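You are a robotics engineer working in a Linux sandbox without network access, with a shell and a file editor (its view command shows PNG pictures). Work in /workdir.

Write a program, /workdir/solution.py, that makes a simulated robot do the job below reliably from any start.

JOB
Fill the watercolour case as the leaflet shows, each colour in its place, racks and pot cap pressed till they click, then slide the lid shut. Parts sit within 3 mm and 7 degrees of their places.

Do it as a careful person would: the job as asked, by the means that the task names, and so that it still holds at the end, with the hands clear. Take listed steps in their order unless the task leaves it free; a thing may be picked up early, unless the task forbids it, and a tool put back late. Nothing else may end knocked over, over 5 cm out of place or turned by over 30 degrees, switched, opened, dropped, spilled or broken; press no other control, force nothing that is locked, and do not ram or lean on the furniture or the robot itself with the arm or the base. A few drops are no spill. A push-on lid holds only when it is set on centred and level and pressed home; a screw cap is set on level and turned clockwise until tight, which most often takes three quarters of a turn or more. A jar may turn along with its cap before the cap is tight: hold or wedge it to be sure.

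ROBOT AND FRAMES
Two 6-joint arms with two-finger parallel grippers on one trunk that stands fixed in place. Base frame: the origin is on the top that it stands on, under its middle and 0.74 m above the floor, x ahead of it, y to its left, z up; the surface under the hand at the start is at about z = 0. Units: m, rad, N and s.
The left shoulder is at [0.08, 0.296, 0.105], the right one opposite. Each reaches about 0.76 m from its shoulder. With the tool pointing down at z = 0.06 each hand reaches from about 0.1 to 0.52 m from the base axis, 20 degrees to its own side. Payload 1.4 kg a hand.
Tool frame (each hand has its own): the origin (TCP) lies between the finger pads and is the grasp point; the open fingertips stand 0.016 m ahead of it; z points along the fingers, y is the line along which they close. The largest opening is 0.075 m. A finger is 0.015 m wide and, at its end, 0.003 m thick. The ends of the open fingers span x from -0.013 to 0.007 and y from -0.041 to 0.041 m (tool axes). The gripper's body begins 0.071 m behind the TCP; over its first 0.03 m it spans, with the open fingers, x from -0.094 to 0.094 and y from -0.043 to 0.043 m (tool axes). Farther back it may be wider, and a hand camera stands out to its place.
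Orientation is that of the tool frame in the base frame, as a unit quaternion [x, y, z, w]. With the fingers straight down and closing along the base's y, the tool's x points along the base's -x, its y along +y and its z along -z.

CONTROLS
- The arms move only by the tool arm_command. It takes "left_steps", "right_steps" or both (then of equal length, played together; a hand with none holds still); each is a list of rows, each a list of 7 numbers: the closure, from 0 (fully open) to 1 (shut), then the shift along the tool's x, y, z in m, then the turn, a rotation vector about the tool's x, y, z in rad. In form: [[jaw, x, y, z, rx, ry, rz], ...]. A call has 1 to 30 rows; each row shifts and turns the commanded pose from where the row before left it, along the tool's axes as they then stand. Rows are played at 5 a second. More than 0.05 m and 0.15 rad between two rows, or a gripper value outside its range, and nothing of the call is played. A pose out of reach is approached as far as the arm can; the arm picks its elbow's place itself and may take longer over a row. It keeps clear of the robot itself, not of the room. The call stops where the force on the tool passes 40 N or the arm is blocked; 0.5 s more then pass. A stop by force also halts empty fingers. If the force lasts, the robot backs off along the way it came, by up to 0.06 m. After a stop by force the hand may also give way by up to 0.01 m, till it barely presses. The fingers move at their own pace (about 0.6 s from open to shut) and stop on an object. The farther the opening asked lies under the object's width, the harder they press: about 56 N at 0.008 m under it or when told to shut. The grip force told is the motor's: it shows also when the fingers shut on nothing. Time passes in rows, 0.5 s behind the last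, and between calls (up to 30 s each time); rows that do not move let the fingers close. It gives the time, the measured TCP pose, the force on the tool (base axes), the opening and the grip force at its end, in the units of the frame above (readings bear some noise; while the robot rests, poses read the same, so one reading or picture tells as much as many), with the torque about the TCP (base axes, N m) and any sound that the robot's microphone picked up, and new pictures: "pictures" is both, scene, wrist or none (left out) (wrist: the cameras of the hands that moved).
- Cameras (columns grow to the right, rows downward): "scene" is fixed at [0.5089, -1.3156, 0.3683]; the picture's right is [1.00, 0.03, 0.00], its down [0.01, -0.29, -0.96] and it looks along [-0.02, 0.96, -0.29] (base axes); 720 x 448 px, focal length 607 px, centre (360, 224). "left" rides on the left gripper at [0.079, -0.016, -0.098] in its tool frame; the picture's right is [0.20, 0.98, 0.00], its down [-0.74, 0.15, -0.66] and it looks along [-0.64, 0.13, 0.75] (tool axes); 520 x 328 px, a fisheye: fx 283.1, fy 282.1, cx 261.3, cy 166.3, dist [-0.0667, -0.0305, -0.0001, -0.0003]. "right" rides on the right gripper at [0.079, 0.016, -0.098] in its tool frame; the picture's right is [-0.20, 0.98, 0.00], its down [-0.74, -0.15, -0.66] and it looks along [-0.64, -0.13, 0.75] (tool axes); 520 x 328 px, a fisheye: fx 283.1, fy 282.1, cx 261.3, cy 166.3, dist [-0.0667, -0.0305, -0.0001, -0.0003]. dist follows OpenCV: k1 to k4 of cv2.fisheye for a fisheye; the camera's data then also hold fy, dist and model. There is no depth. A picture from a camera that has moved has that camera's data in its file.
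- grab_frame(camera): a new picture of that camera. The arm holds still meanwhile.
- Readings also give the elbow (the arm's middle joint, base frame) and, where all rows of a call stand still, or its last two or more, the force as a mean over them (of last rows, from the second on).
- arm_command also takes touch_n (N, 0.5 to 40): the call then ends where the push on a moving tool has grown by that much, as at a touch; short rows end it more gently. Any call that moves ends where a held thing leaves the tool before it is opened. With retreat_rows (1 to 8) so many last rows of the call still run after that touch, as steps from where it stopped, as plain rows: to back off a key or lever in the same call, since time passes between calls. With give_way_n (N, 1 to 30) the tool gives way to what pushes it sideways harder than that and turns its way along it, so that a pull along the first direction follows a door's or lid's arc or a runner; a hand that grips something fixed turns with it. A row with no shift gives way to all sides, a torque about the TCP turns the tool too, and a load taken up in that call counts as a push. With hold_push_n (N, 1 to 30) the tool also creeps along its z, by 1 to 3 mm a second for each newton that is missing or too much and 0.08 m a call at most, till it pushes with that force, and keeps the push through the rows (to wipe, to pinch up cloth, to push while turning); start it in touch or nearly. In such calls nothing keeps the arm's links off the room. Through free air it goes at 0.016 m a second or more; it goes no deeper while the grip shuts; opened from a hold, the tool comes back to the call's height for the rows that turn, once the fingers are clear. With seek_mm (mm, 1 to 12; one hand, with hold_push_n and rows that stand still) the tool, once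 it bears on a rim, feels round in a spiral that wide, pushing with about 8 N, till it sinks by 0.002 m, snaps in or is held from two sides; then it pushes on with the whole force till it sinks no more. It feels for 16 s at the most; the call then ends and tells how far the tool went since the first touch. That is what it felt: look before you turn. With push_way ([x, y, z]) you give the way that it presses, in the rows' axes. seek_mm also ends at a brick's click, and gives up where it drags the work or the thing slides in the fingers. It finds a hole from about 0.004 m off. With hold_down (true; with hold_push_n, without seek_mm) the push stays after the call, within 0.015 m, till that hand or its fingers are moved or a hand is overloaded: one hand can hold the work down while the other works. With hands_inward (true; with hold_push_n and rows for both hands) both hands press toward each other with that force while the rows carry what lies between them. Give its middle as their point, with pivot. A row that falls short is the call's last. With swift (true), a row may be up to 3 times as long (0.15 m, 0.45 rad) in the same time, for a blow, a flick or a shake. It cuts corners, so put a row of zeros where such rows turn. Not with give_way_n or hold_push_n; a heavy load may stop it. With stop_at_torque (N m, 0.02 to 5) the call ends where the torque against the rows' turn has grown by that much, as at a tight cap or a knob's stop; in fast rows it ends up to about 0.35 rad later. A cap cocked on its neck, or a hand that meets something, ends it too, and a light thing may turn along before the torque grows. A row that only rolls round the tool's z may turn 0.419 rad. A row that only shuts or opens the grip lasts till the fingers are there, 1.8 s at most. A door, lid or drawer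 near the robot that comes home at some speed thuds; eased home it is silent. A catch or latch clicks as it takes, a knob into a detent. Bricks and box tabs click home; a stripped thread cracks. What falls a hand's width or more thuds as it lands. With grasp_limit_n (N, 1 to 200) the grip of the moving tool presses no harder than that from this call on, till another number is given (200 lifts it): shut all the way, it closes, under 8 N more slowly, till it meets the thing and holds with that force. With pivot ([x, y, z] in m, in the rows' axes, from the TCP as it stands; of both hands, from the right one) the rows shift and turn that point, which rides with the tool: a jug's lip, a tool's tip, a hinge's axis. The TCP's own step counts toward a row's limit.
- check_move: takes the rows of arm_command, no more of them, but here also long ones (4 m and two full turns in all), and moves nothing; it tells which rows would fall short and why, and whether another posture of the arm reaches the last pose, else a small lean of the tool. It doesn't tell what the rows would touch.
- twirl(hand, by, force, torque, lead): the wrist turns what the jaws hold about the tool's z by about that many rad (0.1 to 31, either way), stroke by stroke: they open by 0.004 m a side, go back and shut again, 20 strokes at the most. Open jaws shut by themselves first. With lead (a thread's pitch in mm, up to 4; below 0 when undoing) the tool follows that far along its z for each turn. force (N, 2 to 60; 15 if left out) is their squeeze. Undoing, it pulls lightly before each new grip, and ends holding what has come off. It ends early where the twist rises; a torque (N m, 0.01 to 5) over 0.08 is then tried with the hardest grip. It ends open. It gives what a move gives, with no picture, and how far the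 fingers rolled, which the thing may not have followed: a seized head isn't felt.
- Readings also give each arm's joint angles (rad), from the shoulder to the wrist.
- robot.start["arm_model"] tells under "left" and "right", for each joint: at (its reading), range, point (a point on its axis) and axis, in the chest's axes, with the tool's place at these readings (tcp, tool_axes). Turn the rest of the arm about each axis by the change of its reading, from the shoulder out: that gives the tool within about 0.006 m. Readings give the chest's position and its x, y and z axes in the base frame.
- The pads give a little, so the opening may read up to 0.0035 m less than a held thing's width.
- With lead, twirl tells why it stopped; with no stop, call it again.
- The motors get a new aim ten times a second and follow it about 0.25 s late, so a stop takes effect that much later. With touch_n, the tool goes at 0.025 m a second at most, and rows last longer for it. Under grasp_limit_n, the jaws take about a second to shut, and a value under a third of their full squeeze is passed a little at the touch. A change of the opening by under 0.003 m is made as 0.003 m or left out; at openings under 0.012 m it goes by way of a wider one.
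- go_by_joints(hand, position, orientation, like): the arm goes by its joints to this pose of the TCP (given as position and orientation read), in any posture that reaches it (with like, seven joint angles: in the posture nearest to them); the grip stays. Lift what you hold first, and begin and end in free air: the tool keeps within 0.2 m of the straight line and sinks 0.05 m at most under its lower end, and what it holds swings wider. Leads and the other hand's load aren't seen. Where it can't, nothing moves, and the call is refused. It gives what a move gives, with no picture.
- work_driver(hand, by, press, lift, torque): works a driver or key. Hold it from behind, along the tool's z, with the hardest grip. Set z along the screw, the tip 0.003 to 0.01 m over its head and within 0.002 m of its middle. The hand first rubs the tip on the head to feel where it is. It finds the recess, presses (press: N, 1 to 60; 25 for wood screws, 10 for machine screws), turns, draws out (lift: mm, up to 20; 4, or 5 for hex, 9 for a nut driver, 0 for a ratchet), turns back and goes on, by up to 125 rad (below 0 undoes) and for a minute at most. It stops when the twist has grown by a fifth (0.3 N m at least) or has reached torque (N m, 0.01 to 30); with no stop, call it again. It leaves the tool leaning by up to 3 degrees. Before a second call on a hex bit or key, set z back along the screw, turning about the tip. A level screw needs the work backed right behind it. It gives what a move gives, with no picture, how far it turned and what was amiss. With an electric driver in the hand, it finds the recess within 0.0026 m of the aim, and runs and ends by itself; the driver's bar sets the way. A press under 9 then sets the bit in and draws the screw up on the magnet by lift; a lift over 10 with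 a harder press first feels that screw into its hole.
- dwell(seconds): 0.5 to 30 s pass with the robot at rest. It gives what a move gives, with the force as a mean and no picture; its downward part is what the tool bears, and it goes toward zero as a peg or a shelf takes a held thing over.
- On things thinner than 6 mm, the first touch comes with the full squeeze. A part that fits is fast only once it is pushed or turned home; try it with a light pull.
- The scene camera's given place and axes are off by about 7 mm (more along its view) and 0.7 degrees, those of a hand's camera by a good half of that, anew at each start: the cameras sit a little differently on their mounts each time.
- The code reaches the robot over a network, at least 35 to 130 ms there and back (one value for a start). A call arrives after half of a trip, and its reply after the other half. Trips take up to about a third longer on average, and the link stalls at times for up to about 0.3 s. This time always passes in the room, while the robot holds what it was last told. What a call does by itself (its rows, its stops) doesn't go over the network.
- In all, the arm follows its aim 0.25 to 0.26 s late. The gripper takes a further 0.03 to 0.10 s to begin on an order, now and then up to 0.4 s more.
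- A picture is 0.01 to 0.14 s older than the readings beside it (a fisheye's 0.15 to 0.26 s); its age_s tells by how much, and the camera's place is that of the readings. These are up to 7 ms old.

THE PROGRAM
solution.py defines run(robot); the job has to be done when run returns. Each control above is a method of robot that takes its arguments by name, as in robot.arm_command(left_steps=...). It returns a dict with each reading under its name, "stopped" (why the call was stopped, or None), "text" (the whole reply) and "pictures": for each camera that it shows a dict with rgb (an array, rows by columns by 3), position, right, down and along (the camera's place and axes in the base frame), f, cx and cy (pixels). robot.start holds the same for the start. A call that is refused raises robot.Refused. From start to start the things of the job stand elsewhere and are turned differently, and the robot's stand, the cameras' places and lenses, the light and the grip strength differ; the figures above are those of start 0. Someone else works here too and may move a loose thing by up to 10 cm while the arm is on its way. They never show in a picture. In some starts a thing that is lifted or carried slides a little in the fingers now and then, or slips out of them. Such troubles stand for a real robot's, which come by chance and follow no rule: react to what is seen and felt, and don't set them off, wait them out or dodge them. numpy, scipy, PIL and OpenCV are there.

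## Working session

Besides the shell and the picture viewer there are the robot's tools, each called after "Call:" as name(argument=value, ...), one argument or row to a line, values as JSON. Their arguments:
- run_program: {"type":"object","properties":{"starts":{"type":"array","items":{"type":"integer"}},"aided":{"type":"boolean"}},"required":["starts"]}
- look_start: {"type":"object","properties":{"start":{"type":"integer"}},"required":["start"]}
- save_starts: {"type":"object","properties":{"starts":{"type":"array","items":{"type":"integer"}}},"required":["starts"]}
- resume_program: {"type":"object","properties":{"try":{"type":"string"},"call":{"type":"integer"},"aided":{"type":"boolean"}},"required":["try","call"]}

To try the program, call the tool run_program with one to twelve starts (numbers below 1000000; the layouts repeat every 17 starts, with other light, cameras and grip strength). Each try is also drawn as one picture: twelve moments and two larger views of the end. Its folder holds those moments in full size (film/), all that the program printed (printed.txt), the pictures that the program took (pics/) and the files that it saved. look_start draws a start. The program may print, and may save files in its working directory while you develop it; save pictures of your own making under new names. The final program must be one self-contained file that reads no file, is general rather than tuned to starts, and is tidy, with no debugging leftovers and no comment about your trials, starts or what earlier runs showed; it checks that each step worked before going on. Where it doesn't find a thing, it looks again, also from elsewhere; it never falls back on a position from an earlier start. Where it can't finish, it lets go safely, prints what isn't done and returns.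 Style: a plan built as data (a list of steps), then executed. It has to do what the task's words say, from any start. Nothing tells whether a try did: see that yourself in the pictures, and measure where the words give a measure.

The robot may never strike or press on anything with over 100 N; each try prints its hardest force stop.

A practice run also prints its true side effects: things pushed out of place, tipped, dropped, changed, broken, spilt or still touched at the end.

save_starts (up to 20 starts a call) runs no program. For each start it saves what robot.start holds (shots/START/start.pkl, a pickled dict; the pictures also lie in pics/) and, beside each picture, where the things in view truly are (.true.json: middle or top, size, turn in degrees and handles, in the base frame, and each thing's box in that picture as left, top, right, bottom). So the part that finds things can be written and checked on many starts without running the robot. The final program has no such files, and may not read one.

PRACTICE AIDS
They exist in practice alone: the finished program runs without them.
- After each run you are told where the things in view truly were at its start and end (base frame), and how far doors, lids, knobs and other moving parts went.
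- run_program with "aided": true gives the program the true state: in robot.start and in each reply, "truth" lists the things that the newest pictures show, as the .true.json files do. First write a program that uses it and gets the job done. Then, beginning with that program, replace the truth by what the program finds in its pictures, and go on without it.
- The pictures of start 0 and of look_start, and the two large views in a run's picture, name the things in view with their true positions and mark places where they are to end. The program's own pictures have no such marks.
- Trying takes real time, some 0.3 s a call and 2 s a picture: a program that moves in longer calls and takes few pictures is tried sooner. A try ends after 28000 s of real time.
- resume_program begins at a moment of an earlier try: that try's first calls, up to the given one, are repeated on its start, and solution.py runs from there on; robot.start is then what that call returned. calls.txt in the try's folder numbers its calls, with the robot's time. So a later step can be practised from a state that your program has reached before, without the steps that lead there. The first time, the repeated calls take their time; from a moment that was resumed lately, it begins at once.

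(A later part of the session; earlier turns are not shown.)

```bash
cd /workdir; cat src/i_find.py src/j_grasps.py
```

```text
# ---------------------------------------------------------------- finding the parts

VIEW_NOISE = np.diag([0.001, 0.001, 0.0004, 0.004, 0.004, 0.01]) ** 2
PLAN_HEIGHTS = MM * np.array([11, 15.5, 22, 30])


def top_tone(view, kind, T):
    """The tone of the middle of a part's upper face, on the scale of the ground round it; None if hidden."""
    top = np.abs(T[2, :3]) > 0.7
    spots = np.c_[(*combinations(*([np.sign(T[2, k])] if top[k] else np.linspace(-0.55, 0.55, 5) for k in range(3))),)]
    middle = kind.middle - (0.02, 0, 0) * np.array(kind is BRUSH_KIND)
    face = view.project(apply(T, middle + spots * kind.half))
    ground = view.project(apply(T, middle) * (1, 1, 0) + ring(38, 0, ANY)[:, :3])
    face, ground = (sample(view.tone, pixels)[view.sees(pixels)] for pixels in (face, ground))
    return TABLE_TONE * np.median(face, 0) / np.median(ground.max(1)) if len(face) > 8 < len(ground) else None


def examine(kind, T, views, spread, reaches=(9, 6, 4, 2.5)):
    """A part as fitted near T in several views, scored by how well they bear it out."""
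    doubt, scores, weights, tones = np.diag(np.square(spread)), [], [], []
    for view in views:
        found = fit(view, kind.wire, T, doubt + VIEW_NOISE, reaches, paint_at(view, kind, T))
        share = found.count / len(kind.wire(apply(inv(T), view.eye), T[2, :3]))
        if share < 0.3:
            continue
        scores.append(found.score)
        weights.append(share ** 2 * (0.05 + worth(view, apply(T, kind.middle))))
        tones.append(top_tone(view, kind, found.T))
        if found.score > 0.3:
            T = nudge(T, doubt @ np.linalg.solve(doubt + VIEW_NOISE, between(T, found.T)))
            doubt = np.linalg.inv(np.linalg.inv(doubt) + np.linalg.solve(np.eye(6) + found.info @ VIEW_NOISE, found.info))
    tones = [tone for tone in tones if tone is not None]
    return Part(kind, T, np.dot(scores, weights) / (sum(weights) + 0.02), np.median(tones, 0) if tones else None)


def best_views(views, kind, T, count=3):
    corners = apply(T, np.vstack([kind.corners[:8], kind.middle]))
    worths = [worth(view, corners).mean() * view.sees(view.project(corners)).mean() ** 2 for view in views]
    return [views[k] for k in np.argsort(worths)[::-1][:count] if worths[k] > 0.15 * max(worths)]


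def resting_part(room, kind, T, views):
    """The part that lies at about the level pose T, flat or leaning on an edge."""
    guesses = [room.settled(kind, T, grow) for grow in (0.002, -0.002)]
    views, parts = best_views(views, kind, guesses[0]), []
    for guess in guesses[:1 + (norm(between(*guesses)[3:]) > 0.05)]:
        spread = (0.003, 0.003, 0.0003, 0.008, 0.008, min(0.1, 0.003 / kind.half.max()))
        if kind is LID_KIND or norm(between(T, guess)[3:]) > 0.03:
            spread = np.maximum(spread, (0, 0, 0.0015, 0.04, 0.04, 0))
        parts.append(examine(kind, guess, views, spread))
    return parts[-1] if parts[-1].score > parts[0].score + 0.04 else parts[0]


def merit(part):
    """A part's score, less for a wrong colour; this also names the paint of a pan."""
    if part.kind is LID_KIND:
        return part.score
    if part.tone is None:
        return part.score - 0.15
    tones = {None: TOP_TONES.get(part.kind.name)}
    if part.kind is PAN_KIND:
        tones = PAINTS if part.T[2, 2] > 0.7 else WHITE
    part.colour = min(tones, key=lambda name: unlike(part.tone, tones[name]))
    return part.score - 0.02 * max(0, unlike(part.tone, tones[part.colour]) - 4)


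def candidates(room, views, kind, rest, plan_at):
    """Level poses at which a part may lie one way up, the likeliest first."""
    if kind is BRUSH_KIND:
        return [T @ rot_z(end) @ shift(-MM * (BRUSH_BUTT + BRUSH_NECK) / 2) @ rest
                for T in red_streaks(views, room.bench) for end in HALF_TURN]
    wire = kind.wire(apply(inv(rest), 9 * UP), rest[2, :3])
    wire = np.c_[apply(rest, wire[:, :3]), wire[:, 3:6] @ rest[:3, :3].T]
    plan = plan_at(PLAN_HEIGHTS[np.abs(PLAN_HEIGHTS - np.median(wire[:, 2]) - MM * kind.propped).argmin()])
    standing = abs(rest[2, 2]) > 0.9
    return [level(T) @ rot_z(end) @ rest for T in plan.peaks(wire, 0 if kind.round and standing else np.pi)
            for end in HALF_TURN[:2 - standing]]


def find_parts(room, views, points):
    """Add to the room's parts those missing ones that the views show among the points."""
    hulls = [apply(room.case.T, CASE_KIND.corners), apply(room.leaflet, MM * leaflet_corners())]
    views = [view.without(hulls) for view in views]
    plan_at = cache(lambda height: Mosaic(views, room.ground, points[:, :2].min(0), points[:, :2].max(0), height))

    def vacant(part):
        return not any(part.overlaps(other) or part.colour and part.colour == other.colour
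                       for other in room.parts if other.kind is not LID_KIND)

    for kind in KINDS:
        def missing():
            return kind.count - sum(part.kind is kind for part in room.parts)

        found = []
        for rest in kind.rests if missing() else ():
            places = [T for T in candidates(room, views, kind, rest, plan_at) if vacant(Part(kind, T))]
            found += [resting_part(room, kind, T, views) for T in places[:2 * missing() + 8]]
            for part in sorted(found, key=merit, reverse=True):
                least = 0.62 if part.T[2, 2] < 0.7 else 0.5 if rest is kind.rests[-1] else 0.57
                if missing() and merit(part) > least and vacant(part):
                    room.parts.append(part)
            if not missing():
                break


# ---------------------------------------------------------------- choosing grasps

HOVER, SPARE = 0.055, 0.014
TIP = MM * np.array([[-6, 0, 16], [7, 0, 16]])      # the corners of a fingertip, in the tool frame


@dataclass(eq=False)
class Grasp:
    T: np.ndarray       # the tool in the part's frame as it takes hold
    shut: np.ndarray    # the same once the fingers have shut and lined the part up
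    opening: float
    width: float
    cost: float         # of taking the part so
    fitting: float      # the cost of leading it into its seat so


def across(centre, lever, width, swings, turn=np.eye(4), most=30, skews=(0,), cost=0.0, floor=-np.inf):
    """Grasps that close along the y axis of turn, swung about it from straight down and skewed; in mm and degrees."""
    poses = turn @ rot_y(np.multiply(swings, DEG)) @ DOWN
    poses[:, :3, 3] = MM * (centre - poses[:, :3, 2] * lever)
    grasps = []
    for T, swing in zip(poses @ pose(-PAD), swings):
        T[2, 3] += max(0, MM * floor - apply(T, TIP)[:, 2].min())
        for skew in skews if abs(swing) < 55 else (0,):
            askew = pose(MM * np.array(centre)) @ rot_z(skew * DEG) @ pose(-MM * np.array(centre))
            grasps.append(Grasp(askew @ T, T, MM * (width + 0.2 * abs(skew)) + SPARE, MM * width,
                                cost + abs(skew) / 20, (swing / 15) ** 2 if abs(swing) <= most else np.inf))
    return grasps


def by_the_rim(radius, height, wall):
    """Slanting grasps of a cup's near wall, for one that is too far away to be taken across."""
    grasps = []
    for tilt, end in zip(*combinations(np.array([35, 45, 52, 58, 66, 74]) * DEG, HALF_TURN)):
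        opening = height * np.sin(tilt) + 6
        T = shift(0, -MM * radius, 0.004) @ rot_x(tilt) @ shift(0, MM * opening / 2, 0.016)
        shut = shift(0, MM * (wall / 2 - radius), MM * 0.4 * height + 0.016)
        grasps.append(Grasp(T @ rot_z(end) @ DOWN, shut @ rot_z(end) @ DOWN, MM * opening, MM * wall, 2, np.inf))
    return grasps


ROUND_ABOUT, FROM_ABOVE, ASKEW = np.arange(-180, 180, 7.5), np.arange(-52.5, 53, 7.5), (0, -12, 12, -24, 24)
GRASPS = {
    "pan": across((0, 0, 7), (5, 9, 4), 30, ROUND_ABOUT, skews=ASKEW) + across((0, 0, 7), (5, 9, 2), 20, ROUND_ABOUT, rot_z(np.pi / 2), -1),
    "rack": across((0, 0, 5), (0, 0, 2.5), 37, FROM_ABOVE, skews=ASKEW[:3], floor=1.5),
    "well": across((0, 0, 8.5), (0, 0, 5), 32, ROUND_ABOUT) + by_the_rim(16, 17, 2.5),
    "pot": across((0, 0, 12), (0, 0, 6), 38, ROUND_ABOUT) + by_the_rim(19, 24, 1.5),
    "cap": across((0, 0, 4.5), (0, 0, 1), 43, FROM_ABOVE, floor=1.2),
    "brush": [grasp for end in HALF_TURN for x in (0, -25, 25, -70)
              for grasp in across((x, 0, 0), (0, 0, 0), 9, FROM_ABOVE, rot_z(end), 30 if abs(x) < 30 else -1, cost=abs(x) / 50, floor=-3.7)],
    "lid": across((0, 0, 12), (0, 0, 1), 14, FROM_ABOVE, most=23, skews=ASKEW[:3], floor=6),
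    "case": [grasp for end in HALF_TURN
             for centre, width, yaw in [((x, y, 37), 10, 0) for x in (-90, -45, 0, 45, 90) for y in (70, -70)] + [((-124, 0, 37), 8, np.pi / 2)]
             for grasp in across(centre, (0, 0, 0), width, (0, -15, 15, -30, 30), rot_z(yaw + end), cost=abs(centre[0]) / 100)],
}


def hover(T, height=HOVER):
    """The pose that a tool pose is approached from."""
    return pose(height * unit(UP - T[..., :3, 2])) @ T


def tool_costs(room, arm, tools, opening, boxes):
    """How awkward it is to bring the tool to each pose from its hover; infinite where that can't be done."""
    q = inverse(arm.root, np.array([tools, hover(tools, HOVER / 3), hover(tools)]))
    slack, tilt = arm.slack(q).min(0), tilt_of(tools @ DOWN)
    costs, able = np.full(slack.shape, np.inf), (slack > 0.02) & (tilt < 65 * DEG)
    if able.any():
        gaps = room.clearance(arm, q[:, able], opening, None, boxes, planning=True)
        gaps = np.minimum(gaps[0] + 0.002, gaps[1:].min(0))
        costs[able] = np.where(gaps > 0.002, ramp(gaps, 0.006, 0.002), np.inf)
    for T in room.mishaps:
        costs += 1.5 * ramp(norm(tools[..., :3, 3] - T[:3, 3]), 0.12, 0.07) * ramp(norm(norm(tools[..., :3, :3] - T[:3, :3])), 0.6, 0.15)
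    return costs + (tilt / (45 * DEG)) ** 2 + 0.6 * ramp(slack, 0.25, 0.02) + 0.03 * np.nan_to_num(np.abs(q[0, ..., 4:]) @ (3, 1))


def grasp_costs(room, arm, part, T, boxes, taking, snug=0.0):
    """For each grasp of a part at T, how awkward it is and which of the part's equal poses goes best with it."""
    grasps = GRASPS[part.kind.name]
    openings = np.array([grasp.opening - snug for grasp in grasps])
    tools = (T @ part.kind.symmetry) @ np.array([grasp.T if taking else grasp.shut for grasp in grasps])[:, None]
    costs = np.zeros(tools.shape[:2]) + np.array([grasp.cost for grasp in grasps])[:, None] * taking
    for opening in np.unique(openings):
        costs[openings == opening] += tool_costs(room, arm, tools[openings == opening], opening, boxes)
    return costs.min(1), costs.argmin(1)


def uneven(room, kind, poses):
    """Whether a part at each pose would lie on or by the edge of a board."""
    rim = kind.rim[::4]
    return np.ptp(room.ground(apply(poses, rim + 0.008 * unit(rim * (1, 1, 0)))), axis=-1) > 0


def free_places(room, part, arms):
    """A few level poses on even ground, clear of other things, that the arms reach with ease."""
    kind, points = part.kind, bench_points(room)
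    points[:, 2] = room.ground(points)
    boxes = [(T, np.subtract(low, high[2] / 2), np.add(high, high[2] / 2)) for T, low, high in room.boxes([part]) if high[2] > BOARD_HEIGHT]
    reaches = np.array([norm(points[:, :2] - arm.root[:2]) for arm in arms])
    places = []
    for arm, reach in zip(arms, reaches):
        for yaw in [0] if kind.round else np.arange(0, (2 if kind is BRUSH_KIND else 1) * np.pi, np.pi / 4):
            poses = pose(points) @ rot_z(heading(points - arm.root) + yaw)
            gaps = room.plan_gap(poses, kind.rim, boxes)
            costs = np.where(gaps > 0.008, 3 * ramp(gaps, 0.04, 0.005), np.inf) + 3 * uneven(room, kind, poses)
            for off in (reach - 0.3, reach - 0.42, np.abs(reaches - 0.33).max(0)):
                best = (costs + 8 * np.abs(off) + norm(points - part.middle)).argmin()
                places += [poses[best]] * bool(np.isfinite(costs[best]))
                costs = costs + ramp(norm(points - points[best]), 0.1, 0.03)
    return places


@dataclass
class Move:
    arm: Arm
    grasp: Grasp
    start: np.ndarray       # of the part's equal poses at either end, those that the grasp goes with
    end: np.ndarray
    cost: float = 0.0       # of taking the part
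    last: bool = False      # whether it ends in the seat


def first_move(room, arms, part, seat, fitters=()):
    """The first of the easiest moves, with regrasps where needed, by which one of the fitters seats a part.

    Without a seat the part is to stand upright anywhere. None if there are no such moves.
    """
    kind, grasps = part.kind, GRASPS[part.kind.name]

    def options(T, taking, skip=(), snug=0.0):
        boxes = room.boxes([part, *skip])
        return [T, *map(np.array, zip(*(grasp_costs(room, arm, part, T, boxes, taking, snug) for arm in arms)))]

    def price(a, b):
        return 1.5 + (a[1] + b[1]).min()

    here, goals = options(part.T, True), []
    if any(arm.held is part for arm in arms):
        here[1] = np.where([[arm.held is part and arm.grasp is grasp for grasp in grasps] for arm in arms], 0, np.inf)
    if seat is not None:
        beneath = [other for other in room.parts if other.seat is not None and other.kind in (RACK_KIND, POT_KIND)
                   and norm((other.T - seat)[:2, 3]) < other.kind.half.max()]
        goals = [options(seat, False, beneath, 0.004)]
        goals[0][1] = 2 * goals[0][1] + [[grasp.fitting if arm in fitters else np.inf for grasp in grasps] for arm in arms]
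    ways = [(price(here, goal), goal) for goal in goals]
    if np.isfinite(here[1]).any() and min([cost for cost, _ in ways], default=np.inf) > 3.5:
        places = free_places(room, part, arms)
        stands = [options(room.settled(kind, place @ kind.rests[0]), False) for place in places]
        onward = [min((price(options(stand[0], True), goal) for goal in goals), default=0) for stand in stands]
        ways += [(price(here, stand) + cost, stand) for stand, cost in zip(stands, onward)]
        if not any(np.isfinite(cost) for cost, _ in ways):
            sides = [options(place @ rot_z(end) @ rest, False) for place in places for end in HALF_TURN for rest in kind.rests[1:2]]
            ways += [(price(here, side) + min(price(side, stand) + cost for stand, cost in zip(stands, onward)), side)
                     for side in stands + sides]
    cost, there = min(ways, key=lambda way: way[0], default=(np.inf, None))
    if not np.isfinite(cost):
        return None
    best = np.unravel_index((here[1] + there[1]).argmin(), here[1].shape)
    start, end = (T @ kind.symmetry[which[best]] for T, _, which in (here, there))
    return Move(arms[best[0]], grasps[best[1]], start, end, here[1][best], any(there is goal for goal in goals))


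def farthest_move(room, arms, part, path):
    """The move that slides a thing farthest along a path of poses, and the poses that it takes it through."""
    grasps, options = [grasp for grasp in GRASPS[part.kind.name] if np.array_equal(grasp.T, grasp.shut)], []
    for arm in arms:
        for poses in path @ part.kind.symmetry[:, None]:
            tools = poses[:, None] @ np.array([grasp.T for grasp in grasps])
            costs = tool_costs(room, arm, tools[0], grasps[0].opening, room.boxes([part]))
            able = np.isfinite(tool_costs(room, arm, tools, grasps[0].opening, []))
            for grasp, cost, count, T in zip(grasps, costs, np.cumprod(able, 0).sum(0), tools[0]):
                options.append((cost + grasp.cost + 3 * norm(T[:3, 3] - arm.root) - count, arm, grasp, poses[:count]))
    cost, arm, grasp, poses = min(options, key=lambda option: option[0])
    if not np.isfinite(cost):
        raise Trouble(f"the {part.kind.name} is out of reach")
    return Move(arm, grasp, poses[0], poses[-1]), poses
```

```bash
cd /workdir; cat src/k_handler.py
```

```text
# ---------------------------------------------------------------- handling things on the bench

GRIP_FORCES = {"pan": 30, "rack": 40, "well": 20, "pot": 20, "cap": 20, "brush": 25, "lid": 56, "case": 56}
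IN_HAND_DOUBT = np.diag([0.0015, 0.0007, 0.0015, 0.01, 0.05, 0.01]) ** 2
NO_FORCE = np.zeros(3)


def close_fit(view, kind, wire, T, doubt, reaches, **options):
    """A fit in one close picture, which tells a small part's distance only roughly."""
    ray = np.r_[unit(apply(T, kind.middle) - view.eye), 0, 0, 0]
    noise = np.outer(ray, ray) * (0.00003 / kind.half.max()) ** 2
    found = fit(view, wire, T, doubt + noise, reaches, paint_at(view, kind, T), **options)
    found.T = nudge(T, doubt @ np.linalg.solve(doubt + noise, between(T, found.T)))
    return found


class Handler:
    """Finds, takes, puts down and drags things, with one arm at a time while the other is parked."""

    def __init__(self, robot):
        self.robot, self.arms = robot, [Arm(robot, "left"), Arm(robot, "right")]
        self.room, self.busy = None, self.arms[0]
        self.hands = []     # the arms that are near enough to the bench to be of use
        self.homes = []     # where the boards stood

    def use(self, arm):
        if self.busy is not arm:
            self.room.travel(self.busy, self.room.parked(self.busy))
            self.busy = arm

    def go(self, arm, tool):
        """Travel to a pose of the tool and take a picture there."""
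        self.use(arm)
        self.room.travel(arm, inverse(arm.root, tool), still=2)
        return self.room.look(arm)

    def draw_back(self, arm):
        arm.glide(hover(arm.tool, 0.015), hover(arm.tool), still=2)
        return self.room.look(arm)

    def survey(self):
        """Find the bench with the scene camera, then all that is on it with the hands' cameras."""
        view = View(self.robot.grab_frame(camera="scene")["pictures"]["scene"])
        view.balance(grey_gain(view.rgb, ~view.blocked))
        view.blocked |= view.cover_balls(np.vstack([arm.balls() for arm in self.arms] + [MAST_BALLS]))
        for arm in self.arms:
            arm.sync()
        bench = find_bench(view)
        if bench is None:
            for arm in self.arms:
                arm.follow([lifted(arm, arm.q, 0.06)])
            raise Trouble("the leaflet and the boards were not found")
        room = self.room = Room(self.arms, bench)
        points = bench_points(room)

        def away(arm):
            return norm(arm.root[:2] - apply(bench, (-0.25, 0, 0))[:2])

        main, second = sorted(self.arms, key=away)
        self.busy, hands = second, [main, second][:1 + (away(second) < 0.6)]
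        self.use(main)
        views = scan(room, main, points, 5, (0, FULL_GAP, 0.03))
        if second in hands:
            self.use(second)
            own, others = (norm(points[:, :2] - arm.root[:2]) for arm in (second, main))
            views += scan(room, second, points[own < np.clip(others + 0.15, 0.35, away(second) + 0.05)], 14, (0, FULL_GAP, 0.03))
        calibrate(room, views)
        find_parts(room, views, points)
        self.hands, self.homes = hands, [board.T for board in room.boards]

    def search(self, middle=None):
        """Look anew at all that lies round a point, or on the whole bench."""
        room, views = self.room, []

        def within(points, radius):
            return norm(points[..., :2] - (points if middle is None else middle)[..., :2]) < radius

        points = bench_points(room)
        points = points[within(points, 0.24)]
        reaches = np.array([norm(points[:, :2] - arm.root[:2]) - 0.12 * (arm is self.busy) for arm in self.hands])
        for arm in sorted(self.hands, key=lambda arm: arm is not self.busy):
            own = points[reaches.argmin(0) == self.hands.index(arm)]
            if len(own) > 8:
                self.use(arm)
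                views += scan(room, arm, own, 4)
        if within(room.case.middle, 0.17):
            room.put_case(relocate(room, room.case, views))
        for board in room.boards:
            if board.drags and within(board.middle, 0.17):
                board.T = relocate(room, board, views)
        held = [arm.held for arm in self.arms]
        room.parts = [part for part in room.parts if part.seat is not None or part in held or not within(part.middle, 0.17)]
        known = len(room.parts)
        find_parts(room, views, points)
        note("search", len(views), "views; found", [(p.colour or p.kind.name, round(p.score, 2)) for p in room.parts[known:]], len(room.parts))

    def recover(self):
        """After a trouble: get the hand clear, look anew at what lies round it and put down what it holds."""
        room, arm = self.room, self.busy
        if not self.hands:
            return
        if not arm.synced:
            arm.sync()
        part, middle = arm.held, arm.tool[:3, 3]
        room.mishaps.append(arm.tool)
        if part is not None and part.seat is None and arm.gap < max(arm.grasp.width - 0.005, 0.0003):
            room.parts.remove(part)
            arm.held = None
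        if arm.held is None or part.seat is not None:
            arm.held = None
            arm.grip(min(max(arm.opening, arm.gap + 0.008), FULL_GAP))
        arm.follow([lifted(arm, arm.q, height) for height in np.linspace(0, np.clip(0.09 - middle[2], 0, 0.06), 5)], 0.012)
        self.search(middle)
        for arm in self.hands:
            if arm.held is not None:
                move = first_move(room, [arm], arm.held, None)
                if move is None:
                    raise Trouble(f"there is no place to put the {arm.held.kind.name}")
                self.put(arm.held, move)

    def spot(self, part, view, reach=0.01, height=0.0015):
        """Fit a thing that should lie at rest in a picture; height is the doubt in that."""
        kind, room = part.kind, self.room
        if part is room.case:
            return self.spot_case(view)
        view = view.without([apply(other.T, other.kind.corners) for other in room.parts
                             if other is not part and other.seat is not None and other.kind is PAN_KIND])
        size = kind.half.max()
        T = sweep(view, kind.wire, part.T, reach, 0 if kind.round and part.T[2, 2] > 0.9 else reach / 3 / size / DEG, size)
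        guesses = [T]
        for grow in (0.003, -0.003) * (reach > 0.005 and part.seat is None):
            rest = room.settled(kind, levelled(T), grow)
            if all(norm(between(guess, rest)[3:]) > 0.08 for guess in guesses):
                guesses.append(rest)
        fits = [close_fit(view, kind, kind.wire, guess, np.diag([0.003, 0.003, height, lean, lean, 0.05]) ** 2, (6, 4, 2.5))
                for guess in guesses for lean in [0.004 + 0.1 * norm(between(guess, levelled(guess))[3:])]]
        found = max(fits, key=lambda found: found.score + 0.03 * (found is fits[0]))
        note("spot", kind.name, part.colour, ["%.2f" % f.score for f in fits], between(part.T, found.T), "tilt %.0f" % (tilt_of(found.T) / DEG))
        if found.score < 0.4:
            raise Trouble(f"the {kind.name} is not where it was")
        part.T = found.T
        if kind is PAN_KIND and reach > 0.005 and part.T[2, 2] > 0.7 and (tone := top_tone(view, kind, part.T)) is not None:
            colour = min(PAINTS, key=lambda name: unlike(tone, PAINTS[name]) - 6 * (name == part.colour))
            note("  colour", colour, "%.1f" % unlike(tone, PAINTS[colour]), tone)
            known, part.colour = part.colour, colour
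            if known not in (None, colour):
                raise Trouble(f"the pan is {colour}, not {known}")
        return part.T

    def spot_held(self, arm, view):
        kind, T, turn = arm.held.kind, view.tool @ arm.hold, both_parts(view.tool)
        found = close_fit(view, kind, kind.upper_wire, T, turn @ IN_HAND_DOUBT @ turn.T, (12, 8, 5, 3, 2),
                          blocked=view.off_lens if kind is PAN_KIND else None,
                          hidden=lambda points, eye: behind(*(apply(inv(self.room.case.T), p) for p in (points, eye)), CASE_WALLS[:4]))
        note("held %.2f n %d" % (found.score, found.count), between(arm.hold, inv(view.tool) @ found.T), "gap %.1f" % (arm.gap / MM))
        arm.hold, arm.held.T = inv(view.tool) @ found.T, found.T

    def spot_case(self, view):
        """The case's pose as a picture has it."""
        room = self.room
        racks = [part for part in room.parts if part.kind is RACK_KIND and part.seat is not None]
        view = view.without([apply(part.T, part.kind.corners) for part in room.parts
                             if part not in racks and (part.kind is not LID_KIND or part.seat is not None)])

        def wire(eye, up):
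            tops = np.vstack([RACK_TOP[:0]] + [RACK_TOP + np.r_[rack.seat[:3, 3], 0, 0, 0, 0] for rack in racks])
            return np.vstack([case_wire(eye), tops[~behind(tops[:, :3], eye, CASE_WALLS)]])

        found = max((fit(view, wire, T, (0.003, 0.003, 0.003, 0.01, 0.01, 0.02), (6, 4, 2.5))
                     for T in (room.case.T, sweep(view, wire, room.case.T, 0.01, 3, 0.1))), key=lambda found: found.score)
        note("case %.2f n %d" % (found.score, found.count), between(room.case.T, found.T))
        if found.score < 0.45:
            raise Trouble("the case is not where it was")
        room.put_case(found.T)
        return found.T

    def feel(self, arm, part, grasp):
        """Touch the ground on both sides of a small part, which tells its height better than pictures; False if it can't."""
        room, tips = self.room, np.vstack([TIP + (0, side * (grasp.opening / 2 + 0.001), 0) for side in (1, -1)])
        if part.kind in (LID_KIND, CASE_KIND):
            return False

        def heights(tool):
            return np.array([(apply(tool, tips)[:, 2] - room.support(apply(tool, tips), grow)).min() for grow in (0.003, -0.003)])

        wanted, rest = part.T @ grasp.T, room.settled(part.kind, levelled(part.T))
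        error = part.middle[2] - apply(rest, part.kind.middle)[2]
        if abs(error) > 0.007 or heights(wanted)[1] - error > 0.016:
            return False
        arm.glide(hover(wanted, 0.012), wanted, shift(z=error - heights(wanted)[1] - 0.006) @ wanted, still=2)
        felt = min(heights(arm.tool), key=lambda height: abs(height - error))
        note("feel: seen %.1f felt" % (error / MM), heights(arm.tool) / MM, arm.force)
        if abs(felt - error) < 0.005:
            ray = unit(part.middle - apply(hover(wanted), arm.mount[:3, 3]))
            part.T = pose((felt - error) * ray / ray[2]) @ part.T
        return True

    def seize(self, part, move):
        """Shut the fingers on a thing where it lies; gives its pose in the tool frame."""
        arm, grasp, kind = move.arm, move.grasp, part.kind
        equal = inv(part.T) @ move.start
        part.T, arm.opening = move.start, grasp.opening
        if part.seat is not None:
            part.seat = part.seat @ equal
        self.spot(part, self.go(arm, hover(part.T @ grasp.T)))
        felt = self.feel(arm, part, grasp)
        if not felt:
            arm.glide(hover(part.T @ grasp.T, 0.015), part.T @ grasp.T, still=2)
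        if kind is not CASE_KIND:
            self.spot(part, self.room.look(arm), 0.004, 0.0004 if felt else 0.0015)
        wanted, allowed = part.T @ grasp.T, np.array([0.002, 0.003, 0.001]) * (3 if kind in (LID_KIND, CASE_KIND) else 1)
        for attempt in range(7):
            miss = apply(inv(wanted) @ arm.tool, PAD) - PAD
            note("miss", between(np.eye(4), inv(wanted) @ arm.tool))
            if np.all(np.abs(miss) < allowed * (1 + attempt / 5)):
                break
            arm.glide(*[hover(wanted, 0.01)] * (attempt > 0), wanted, pace=0.008)
        else:
            raise Trouble(f"the hand did not get to the {kind.name}")
        arm.grip(0, grasp_limit_n=GRIP_FORCES[kind.name])
        miss = apply(inv(wanted) @ arm.tool, PAD) - PAD
        note("gap %.1f" % (arm.gap / MM), arm.reply[arm.name + "_grip_force"], miss / MM)
        if not max(grasp.width - 0.005, 0.0003) < arm.gap < grasp.width + 0.003:
            raise Trouble(f"the {kind.name} was not gripped")
        return pose(-miss * (1, 0, 1)) @ inv(grasp.shut)

    def take(self, part, move):
        arm = move.arm
        arm.hold, arm.held, arm.grasp = self.seize(part, move), part, move.grasp
        arm.glide(hover(arm.tool), pace=0.02)

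    def let_go(self, arm, opening):
        arm.push(NO_FORCE, still=1)
        arm.held.T, arm.held = arm.tool @ arm.hold, None
        arm.grip(opening)

    def put(self, part, move):
        arm = move.arm
        self.spot_held(arm, self.go(arm, hover(move.end @ inv(arm.hold))))
        wanted = move.end @ inv(arm.hold)
        arm.glide(hover(wanted, 0.012), shift(z=0.002) @ wanted, still=0)
        arm.glide(shift(z=-0.003) @ wanted, pace=0.003, forces=(NO_FORCE, -1.5 * UP))
        note("put", between(wanted, arm.tool))
        self.let_go(arm, move.grasp.opening)
        part.T = level(part.T @ inv(move.end) @ level(move.end)) @ inv(level(move.end)) @ move.end
        self.spot(part, self.draw_back(arm))

    def slide(self, part, path, force=NO_FORCE):
        """Take hold of the case or its lid and slide it as far along a path as an arm can."""
        move, path = farthest_move(self.room, self.hands, part, path)
        note("== slide", part.kind.name, move.arm.name, len(path))
        arm, hold = move.arm, self.seize(part, move)
        ahead = path @ inv(path[0]) @ arm.tool @ hold if part.kind is LID_KIND else path
        arm.glide(*ahead @ inv(hold), forces=(force,))
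        note("slid", between(ahead[-1], arm.tool @ hold), arm.force)
        arm.push(NO_FORCE, still=1)
        arm.grip(move.grasp.opening)
        return arm.tool @ hold

    def drag(self, drag):
        """Press the shut fingers on a thing and draw it along."""
        arm, part, room = drag.arm, drag.part, self.room
        tip, before = fingertip(drag.tool), part.T
        spot = apply(inv(before) @ drag.tool, tip)
        note("== drag", part.colour or part.kind.name, "gain %.1f" % drag.gain, spot / MM, drag.way / MM, "tilt %.0f" % (tilt_of(drag.tool @ DOWN) / DEG))
        arm.opening, part.drags = 0, part.drags + 1
        view = self.go(arm, hover(drag.tool))
        if part.kind is not BOARD_KIND:
            self.spot(part, view, height=0.004)
        touch = pose(apply(part.T, spot) - apply(before, spot)) @ drag.tool
        press = -(3 + 1.8 * part.kind.weight) * UP
        pull = press + 0.5 * (part.kind.weight - press[2]) * unit(drag.way)
        arm.glide(hover(touch, 0.012), shift(z=0.002) @ touch, pace=0.008, still=0)
        arm.glide(shift(z=-0.002) @ touch, pace=0.002, forces=(NO_FORCE, press), point=tip)
        start = apply(arm.tool, tip)
        note("touch", between(touch, arm.tool), arm.force)
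        arm.glide(pose(drag.way - 0.002 * UP) @ touch, pace=0.008, forces=(pull,), point=tip)
        way = (apply(arm.tool, tip) - start) * (1, 1, 0)
        note("drawn", way / MM, between(pose(drag.way) @ touch, arm.tool), arm.force)
        arm.push(NO_FORCE, still=1)
        part.T = dragged(part, start, way)
        view = self.draw_back(arm)
        if part.kind is BOARD_KIND:
            return self.search(part.middle)
        part.T = room.settled(part.kind, levelled(part.T))
        self.spot(part, view, 0.018, 0.004)

    def move_case(self, cost_of, suits=lambda place: True):
        """Drag the case by a wall to the suitable place that costs least."""
        room = self.room
        for _ in range(6):
            path = case_path(room, cost_of, suits)
            if path is None:
                return
            room.put_case(self.slide(room.case, path))
            self.spot_case(self.draw_back(self.busy))
        raise Trouble("the case would not go where it is wanted")

    def bring_nearer(self, part):
        """Drag a part, or the board under the lid, to where it is easier to take; False if that can't be done."""
        room, board = self.room, self.room.boards[1]

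        def cost_of(poses):
            return remoteness(room, self.hands, part.kind, poses)

        if part.drags > 4 or part.kind in (WELL_KIND, POT_KIND, BRUSH_KIND):
            return False
        drag = best_drag(room, self.hands, part, cost_of)
        if part.kind is LID_KIND and board.drags < 3 and (drag is None or drag.gain < 1):
            toward = unit(min(((arm.root - part.middle) * (1, 1, 0) for arm in self.hands), key=norm))
            swept = [(pose(0.1 * toward) @ board.T, *board.kind.boxes[0])]
            self.move_case(lambda places: 8 * ramp(room.plan_gap(places, CASE_RIM, swept), 0.01, -0.02))
            drag = best_drag(room, self.hands, board, lambda poses: cost_of(poses @ inv(board.T) @ part.T))
        if drag is not None:
            self.drag(drag)
        return drag is not None
```

```bash
cd /workdir; cat src/l_worker.py src/m_plan.py x22.py
```

```text
# ---------------------------------------------------------------- the steps of the job

NUDGE_HEIGHT = 0.030
AWKWARD = 2.5       # a part that costs more to take is dragged nearer first


@dataclass
class Step:
    name: str
    action: object          # the Worker's method that does the step
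    kind: Kind = None
    way: object = None      # the Worker's method that leads the part in
    seat: tuple = None      # in the case, in mm
    rim: float = 0.0        # how far over the seat the edge lies that the part has to pass, in mm
    colour: str = None
    click: tuple = None     # where on the part to press it home, in mm

    @property
    def T(self):
        return pose(MM * np.array(self.seat))


def entries(step):
    """The ways to lead a rack or pan into its seat with one corner first, each as poses in the case, and their worth.

    The tilted part comes down beside its place till it touches, sweeps level till its low corner
    meets the seat's corner, and sinks. The last pose is the one that the corner then has.
    """
    half, dip = step.kind.half, min(step.rim + 0.3, 3.8)
    ways, worths = [], []
    for x, y, offset in zip(*combinations((1, -1), (1, -1), (-4.5, -2))):
        corner, side = half * (x, y, 0), unit(np.array([x, y, 0]))
        drop = 0.54 * MM * dip * np.cross(UP, corner / half ** 2)
        stations = ((offset, 22, 1), (offset, 4, 1), (offset, -dip - 2, 1), (2, -dip - 2, 1), (5, -dip - 3.5, 1),
                    (4, -dip - 5, 1), (1, -dip - 4.5, 0), (0, -dip, 1))
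        ways.append([step.T @ pose(corner + MM * (a * side + (step.rim + z) * UP)) @ rot(lean * drop) @ pose(-corner)
                     for a, z, lean in stations])
        worths.append(-0.0008 * offset)
    return np.array(ways), np.array(worths)


class Worker(Handler):
    def __init__(self, robot):
        super().__init__(robot)
        self.done = {}      # by the name of each step that is done, the part that it seated

    def look_over(self, step):
        self.survey()

    def part_for(self, step):
        """The loose part that a step needs; a pan whose paint doesn't show will do till that is seen."""
        for last_look in (False, True):
            parts = [part for part in self.room.parts if part.kind is step.kind and part.seat is None and part.colour in (step.colour, None)]
            if parts:
                return min(parts, key=lambda part: (part.colour != step.colour, norm(part.middle - self.room.case.middle)))
            if last_look:
                raise Trouble(f"the {step.name} was not found")
            self.search()

    def install(self, step):
        """Bring a part to its seat, or within easy reach if it has none, by way of drags and regrasps where needed."""
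        room = self.room
        for _ in range(12):
            part, seat, fitters = self.part_for(step), None, self.hands
            if step.seat is None and remoteness(room, self.hands, part.kind, part.T) < 0.7:
                return part
            if step.seat is not None and part.colour == step.colour:
                fitters = [self.make_room()] if part.kind is LID_KIND else fitters
                seat = room.case.T @ step.T
            move = first_move(room, self.hands, part, seat, fitters)
            if (move is None or move.cost > AWKWARD) and self.bring_nearer(part):
                continue
            if move is None:
                raise Trouble(f"the {step.name} is out of reach")
            note("==", step.name, move.arm.name, move.last, "cost %.1f r %.2f" % (move.cost, norm(part.middle - move.arm.root * (1, 1, 0))),
                 "tilt %.0f>%.0f" % (tilt_of(move.start @ move.grasp.T @ DOWN) / DEG, tilt_of(move.end @ move.grasp.shut @ DOWN) / DEG),
                 "w %.0f c %.1f" % (move.grasp.width / MM, move.grasp.cost))
            self.take(part, move)
            if move.last:
                return self.insert(part, move, step)
            self.put(part, move)
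        raise Trouble(f"the {step.name} could not be brought near")

    def insert(self, part, move, step):
        arm, room = move.arm, self.room
        equal = inv(room.case.T @ step.T) @ move.end
        step.way(self, arm, step, equal, self.go(arm, hover(move.end @ inv(arm.hold))))
        view = self.draw_back(arm)
        if part.kind is LID_KIND:
            return part
        case = self.spot_case(view)
        part.T = case @ step.T @ equal
        found = close_fit(view, part.kind, part.kind.upper_wire, part.T, np.diag([0.002, 0.002, 0.001, 0.05, 0.05, 0.05]) ** 2, (6, 4, 2.5))
        note("SEATED", step.name, "%.2f" % found.score, between(np.eye(4), inv(case @ step.T) @ found.T @ inv(equal)), truth(part.kind.name, np.array(step.seat) + part.kind.middle / MM))
        if step.click:
            self.press(arm, apply(case @ step.T, MM * np.array(step.click)))
            note("PRESSED", truth(part.kind.name, np.array(step.seat) + part.kind.middle / MM))
        part.seat = step.T @ equal
        return part

    def tilt_in(self, arm, step, equal, view):
        """Lead a rack or pan into its seat with one corner first."""
        room, part = self.room, arm.held
        for _ in range(4):
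            self.spot_held(arm, view)
            case = self.spot_case(view)
            ways, worths = entries(step)
            ways = case @ ways @ equal @ inv(arm.hold)
            load = np.c_[apply(arm.hold, part.kind.rim), np.zeros(len(part.kind.rim))]
            boxes = [box for box in room.boxes([part]) if (box[0][2, 3] + MM * box[2][2]) > MM * (step.seat[2] + step.rim + 1.5)]
            q = inverse(arm.root, ways)
            gaps = [room.clearance(arm, q[:, [0, 1, 2, -1]], arm.gap, None, boxes).min(1) + 0.002,
                    room.low_gap(placed(ways[:, :3], load), boxes).min(1) - 0.0015]
            gaps = np.where(arm.slack(q).min(1) > 0, np.min(gaps, 0), -1)
            best = (np.minimum(gaps, 0.004) + 0.1 * gaps + worths).argmax()
            note("ways", best, "%.1f" % (gaps[best] / MM))
            way = ways[best, :-1]
            arm.glide(*way[:2], still=0)
            arm.glide(way[2], pace=0.006)
            arm.glide(*shift(z=between(way[2], arm.tool)[2] + 0.0003) @ way[3:5], pace=0.005)
            arm.glide(*way[5:], pace=0.008, still=2)
            view = room.look(arm)
            self.spot_held(arm, view)
            off = between(np.eye(4), inv(self.spot_case(view) @ step.T) @ view.tool @ arm.hold @ inv(equal))
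            note("OFF", off, arm.force)
            if norm(off[:2]) < 0.0025 and off[2] < MM * max(step.rim - 2, 2):
                return self.let_go(arm, arm.grasp.width + 0.011)
            view = self.draw_back(arm)
        raise Trouble(f"the {step.name} would not go in")

    def nudge_in(self, arm, step, equal, view):
        """Set a round part down a little beside its seat, where it tips in, and sweep it home with one finger."""
        room, opening = self.room, arm.grasp.width + 0.008
        self.spot_held(arm, view)
        case = self.spot_case(view)
        tool = case @ step.T @ equal @ arm.grasp.shut
        bottom = tool @ arm.hold
        lowest = np.r_[bottom[:2, 3], apply(bottom, step.kind.rim)[:, 2].min()]
        down = pose(apply(case @ step.T, MM * step.rim * UP) - lowest) @ tool
        level_with = shift(z=apply(case, NUDGE_HEIGHT * UP)[2] - apply(down, TIP)[:, 2].min()) @ down
        sweeps = np.array([[pose(a * sign * tool[:3, 1]) @ T for a, T in ((-0.003, down), (-0.003, level_with), (0.0085, level_with))]
                           for sign in (1, -1)])
        boxes = room.boxes([arm.held] + [part for part in room.parts if part.kind is POT_KIND and step.kind is CAP_KIND])
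        gaps = room.clearance(arm, inverse(arm.root, sweeps), opening, None, boxes).min(1)
        note("sweeps", gaps / MM)
        down, start, end = sweeps[gaps.argmax()]
        arm.glide(hover(down, 0.025), shift(z=0.008) @ down, shift(z=-0.003) @ down, pace=0.008, still=2)
        note("down", between(down, arm.tool), truth(step.kind.name, np.array(step.seat) + step.kind.middle / MM))
        self.let_go(arm, opening)
        note("open", truth(step.kind.name, np.array(step.seat) + step.kind.middle / MM))
        arm.glide(start, end, shift(z=0.003) @ level_with, pace=0.005)

    def lay_in(self, arm, step, equal, view):
        """Lower the brush past the end wall, line it up over its forks and let it drop in."""
        forks = MM * np.array([[-69, 0, 0], [68, 0, 0]])
        self.spot_held(arm, view)
        seat = self.spot_case(view) @ step.T

        def tools(*stations):
            return [seat @ shift(MM * x, 0, MM * z) @ equal @ inv(arm.hold) for x, z in stations]

        arm.glide(*tools((6, 33), (6, 15)), still=2)
        for attempt in range(8):
            seat = self.spot_case(self.room.look(arm)) @ step.T
            arm.glide(*tools((3, 12), (0, 6), (-2, 1)), pace=0.006, still=2)
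            off = apply(inv(seat) @ arm.tool @ arm.hold @ inv(equal), forks) - forks
            note("lay", off.ravel() / MM, truth("brush", step.seat), arm.force)
            if np.abs(off[:, 1]).max() < 0.0015 + 0.0002 * attempt:
                break
            arm.glide(shift(z=0.01) @ arm.tool, still=2)
        else:
            raise Trouble("the brush would not line up with its forks")
        arm.glide(*tools((-9, 1)), pace=0.006)
        self.let_go(arm, arm.grasp.width + 0.008)

    def press(self, arm, point):
        """Press on a point with the shut fingers till it clicks."""
        arm.grip(0)
        touch = pose(point - apply(arm.tool, fingertip(arm.tool))) @ arm.tool
        arm.glide(hover(touch, 0.012), shift(z=-0.001) @ touch)
        for force in (6, 12, 17, 22, 28):
            arm.push(-force * UP, pace=0.01, still=2)
            note("press", force, between(touch, arm.tool), arm.force, arm.reply.get("heard"))
            if clicked := "snap" in (arm.reply.get("heard") or ""):
                break
        arm.glide(hover(touch), still=2)
        if not clicked:
            raise Trouble("there was no click")

    def make_room(self):
        """Drag the case to where the lid can be slid in; gives the arm to slide it with."""
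        def best_arm(place):
            return min(self.hands, key=lambda arm: entry_costs(arm, place))

        self.move_case(lambda places: np.min([entry_costs(arm, places) for arm in self.hands], 0),
                       lambda place: lid_fits(self.room, best_arm(place), place))
        return best_arm(self.room.case.T)

    def thread_in(self, arm, step, equal, view):
        """Feel one corner of the lid into its groove, swing the other in after it, and slide the lid half way."""
        self.spot_held(arm, view)
        case, hold = self.spot_case(view), arm.hold @ inv(equal)

        def lead(*stations, forces=(NO_FORCE,), **options):
            """Lead the lid through stations with forces in the case's axes; gives where its corner is, as lid_at counts."""
            arm.glide(*(case @ lid_at(*station) @ inv(hold) for station in stations), point=apply(hold, LID_CORNER),
                      forces=forces @ case[:3, :3].T, **options)
            corner = apply(inv(case) @ arm.tool @ hold, LID_CORNER) / MM - GROOVE[0] * UP
            note("lead", np.array(stations[-1][:3]), corner, truth("lid"), arm.force)
            return corner

        on_walls = lead((116, LID[1], 20, 0, 0, -2), (116, LID[1], 2, 0, 0, -2), forces=(NO_FORCE, -UP), pace=0.008, still=2)
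        case = case @ shift(z=MM * (on_walls[2] + GROOVE[0] - CASE_HEIGHT))
        lead((116, LID[1], 18))
        for _ in range(4):
            lead((140, 56, 18, 8, 1))
            beside, bias = np.array([117, 60, 4.5, 8, 0.5]), np.zeros(5)
            for _ in range(4):
                miss = beside[:3] - lead(beside + bias + (4, -6, 6, 0, 0), beside + bias, pace=0.006)
                if np.abs(miss).max() < 1.2:
                    break
                bias[:3] += miss
            lead(bias + (117, 65, 4.5, 8, 0.5), forces=(NO_FORCE, (0, 1.5, 0)), pace=0.003)
            lead(bias + (117, 66, -2, 8, 0.5), forces=((0, 1.5, 0), (0, 1.5, -1.2)), pace=0.001)
            lead(bias + (117, 69, 0, 3, 0.5), forces=((0, 1.5, -1),), pace=0.002)
            lead(bias + (114, 69, 0, 0, 0.3), forces=((0, 1, -0.5),), pace=0.001)
            x, y, z = lead(bias + (104, 69, 0, -1, 0.3), forces=((0, 1, -0.5),), pace=0.001)
            if x < 112 and abs(z) < 3:
                break
            lead((140, y - 2, z + 1), pace=0.005)
        else:
            raise Trouble("the lid would not enter its grooves")
        arm.held.seat = lid_at(x) @ equal
        stations = [(ahead, y - 1, z + 0.5) for ahead in range(80, -41, -20)]
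        able = arm.slack(inverse(arm.root, np.array([hover(case @ lid_at(*station) @ inv(hold)) for station in stations]))) > 0.03
        x, _, _ = lead(*stations[:max(1, np.cumprod(able).sum())], pace=0.01)
        arm.held.seat = lid_at(x) @ equal
        self.let_go(arm, arm.grasp.opening)

    def shut(self, step):
        """Slide the lid along its grooves till a picture shows it home."""
        room = self.room
        lid = next(part for part in room.parts if part.kind is LID_KIND)
        room.put_case(room.case.T)
        for _ in range(5):
            view = room.look(self.busy)
            case = self.spot_case(view)
            lid.T = case @ lid.seat
            seen = inv(case) @ self.spot(lid, view)
            short = seen[0, 3] - LID_SHUT[0, 3]
            note("LID", between(LID_SHUT, seen), truth("lid"))
            lid.seat = shift(short) @ LID_SHUT @ rot_z(np.round(yaw_of(seen) / np.pi) * np.pi)
            if short < 0.0015:
                return lid
            path = shift(-np.linspace(0, short + 0.008, 3 + int(short / 0.012))) @ lid.seat
            end = inv(room.case.T) @ self.slide(lid, room.case.T @ path, -1.5 * case[:3, 0])
            lid.seat[0, 3] = max(end[0, 3], LID_SHUT[0, 3])
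            room.put_case(room.case.T)
            self.busy.glide(hover(self.busy.tool, 0.015), hover(self.busy.tool), still=2)
        raise Trouble("the lid would not shut")

    def tidy(self, step):
        """Drag a board that has been moved back to where it stood."""
        for board, home in zip(self.room.boards, self.homes):
            def astray(poses):
                return 60 * norm(poses[..., :3, 3] - home[:3, 3]) + 6 * np.abs(wrap(yaw_of(poses) - yaw_of(home)))

            while astray(board.T) > 2:
                drag = best_drag(self.room, self.hands, board, astray)
                if drag is None or board.drags > 9:
                    raise Trouble("a board could not be put back")
                self.drag(drag)

    def rest(self, step):
        for arm in sorted(self.hands, key=lambda arm: arm is not self.busy):
            self.room.travel(arm, self.room.parked(arm))


# ---------------------------------------------------------------- the job, in the leaflet's order

PLAN = [
    Step("look over the bench", Worker.look_over),
    *(Step(f"{row} rack", Worker.install, RACK_KIND, Worker.tilt_in, (*seat, 11), 2, click=(CELL_PITCH / 2, 0, RACK[2]))
      for row, seat in zip(("warm", "cool"), RACK_SEATS)),
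    *(Step(f"{colour} pan", Worker.install, PAN_KIND, Worker.tilt_in,
           (RACK_SEATS[k // 5][0] + CELL_PITCH * (k % 5 - 2), RACK_SEATS[k // 5][1], 14), 7, colour)
      for k, colour in enumerate(PAINTS)),
    *(Step(f"{which} well", Worker.install, WELL_KIND, Worker.nudge_in, (*seat, 12.4), 6)
      for which, seat in zip(("inner", "outer"), WELL_SEATS)),
    Step("pot", Worker.install, POT_KIND, Worker.nudge_in, (*POT_SEAT, 12.4), 6),
    Step("pot cap", Worker.install, CAP_KIND, Worker.nudge_in, (*POT_SEAT, 29.4), 7, click=(0, 0, CAP[1])),
    Step("brush", Worker.install, BRUSH_KIND, Worker.lay_in, (-41.3, 0, 31), 4),
    Step("fetch the lid", Worker.install, LID_KIND),
    Step("put the boards back", Worker.tidy),
    Step("lid", Worker.install, LID_KIND, Worker.thread_in, (CASE_LENGTH + LID[0], 0, CASE_HEIGHT)),
    Step("shut the lid", Worker.shut),
    Step("take the hands away", Worker.rest),
]
TRIES = 7


def work(worker):
    """Do the first step that isn't done, over and over, till none is left or one has failed too often."""
    failures, troubled = Counter(), False
    while (steps := [step for step in PLAN if step.name not in worker.done]) and failures[steps[0].name] < TRIES:
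        step = steps[0]
        try:
            if troubled:
                worker.recover()
            note("STEP", step.name, None if troubled else checkpoint(worker, "s%d" % PLAN.index(step)))
            worker.done[step.name], troubled = step.action(worker, step), False
        except (Trouble, worker.robot.Refused) as trouble:
            print(f"{step.name}: {trouble}")
            note("TROUBLE", step.name, trouble, checkpoint(worker, "t%d" % sum(failures.values())))
            failures[step.name] += 1
            troubled = True
    return steps


def run(robot):
    worker = Worker(robot)
    left = work(worker)
    print("Not done: " + ", ".join(step.name for step in left) if left else "The case is filled and shut.")
RESUME = None
def rack_in(w, arm, step, equal, view, corner, roll, pitch, down, side, end):
    room, part = w.room, arm.held
    w.spot_held(arm, view)
    case = w.spot_case(view)
    x, y = corner
    point = step.kind.half * (x, y, 0)
    def at(a, b, z, lean=1):
        return case @ step.T @ pose(point + MM * np.array([a * x, b * y, z])) @ rot(lean * DEG * np.array([-roll * y, pitch * x, 0])) @ pose(-point) @ equal @ inv(arm.hold)
    tip = apply(arm.hold @ inv(equal), point)
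    def F(a, b, c): return case[:3, :3] @ np.array([a * x, b * y, -c])
    def where(tag):
        T = inv(case @ step.T) @ arm.tool @ arm.hold @ inv(equal)
        return "%s %s" % (tag, (apply(T, point) - point) / MM * (x, y, 1))
    log = []
    arm.glide(at(-5, -7, 24), at(-5, -7, 6), still=0)
    arm.glide(at(-5, -7, 0), pace=0.003, forces=(NO_FORCE, F(0, 0, down)), point=tip); log.append(where("t"))
    arm.glide(at(1, -6, 0), pace=0.002, forces=(F(side, 0, down),), point=tip, still=0)
    arm.glide(at(1, 1, 0), pace=0.002, forces=(F(side, side, down),), point=tip); log.append(where("s"))
    arm.glide(at(0.5, 0.5, 0, end[0]), pace=0.004, forces=(F(end[1], end[1], end[2]),), point=tip, still=2); log.append(where("f"))
    view = room.look(arm)
    w.spot_held(arm, view)
    off = between(np.eye(4), inv(w.spot_case(view) @ step.T) @ view.tool @ arm.hold @ inv(equal))
    note("RACK", x, int(y), side, end, off, *log, "OK" if np.abs(off[:2]).max() < 0.0013 else "BAD")
    arm.push(NO_FORCE)
    view = w.draw_back(arm)
    arm.sync()
    return room.look(arm)
def experiment(w):
    global QUIET
    QUIET = True
    w.survey()
    checkpoint(w, "s1"); note("CK")
    step = PLAN[1]; room = w.room
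    part = w.part_for(step)
    move = first_move(room, w.hands, part, room.case.T @ step.T, w.hands)
    w.take(part, move); arm = move.arm
    for step in PLAN[1:3]:
        equal = inv(PLAN[1].T) @ inv(room.case.T) @ move.end if step is PLAN[1] else equal
        view = w.go(arm, hover(room.case.T @ step.T @ equal @ inv(arm.hold)))
        inner = -np.sign(step.seat[1])
        for roll, pitch, down, side, end in ((8, 4, 0.8, 0.7, (0, 0.3, 1.3)), (8, 4, 0.8, 0.7, (0.3, 0.4, 0.8)), (8, 4, 1.2, 1.0, (0, 0.2, 1.5))):
            for corner in ((1, inner), (-1, inner)):
                view = rack_in(w, arm, step, equal, view, corner, roll, pitch, down, side, end)
```

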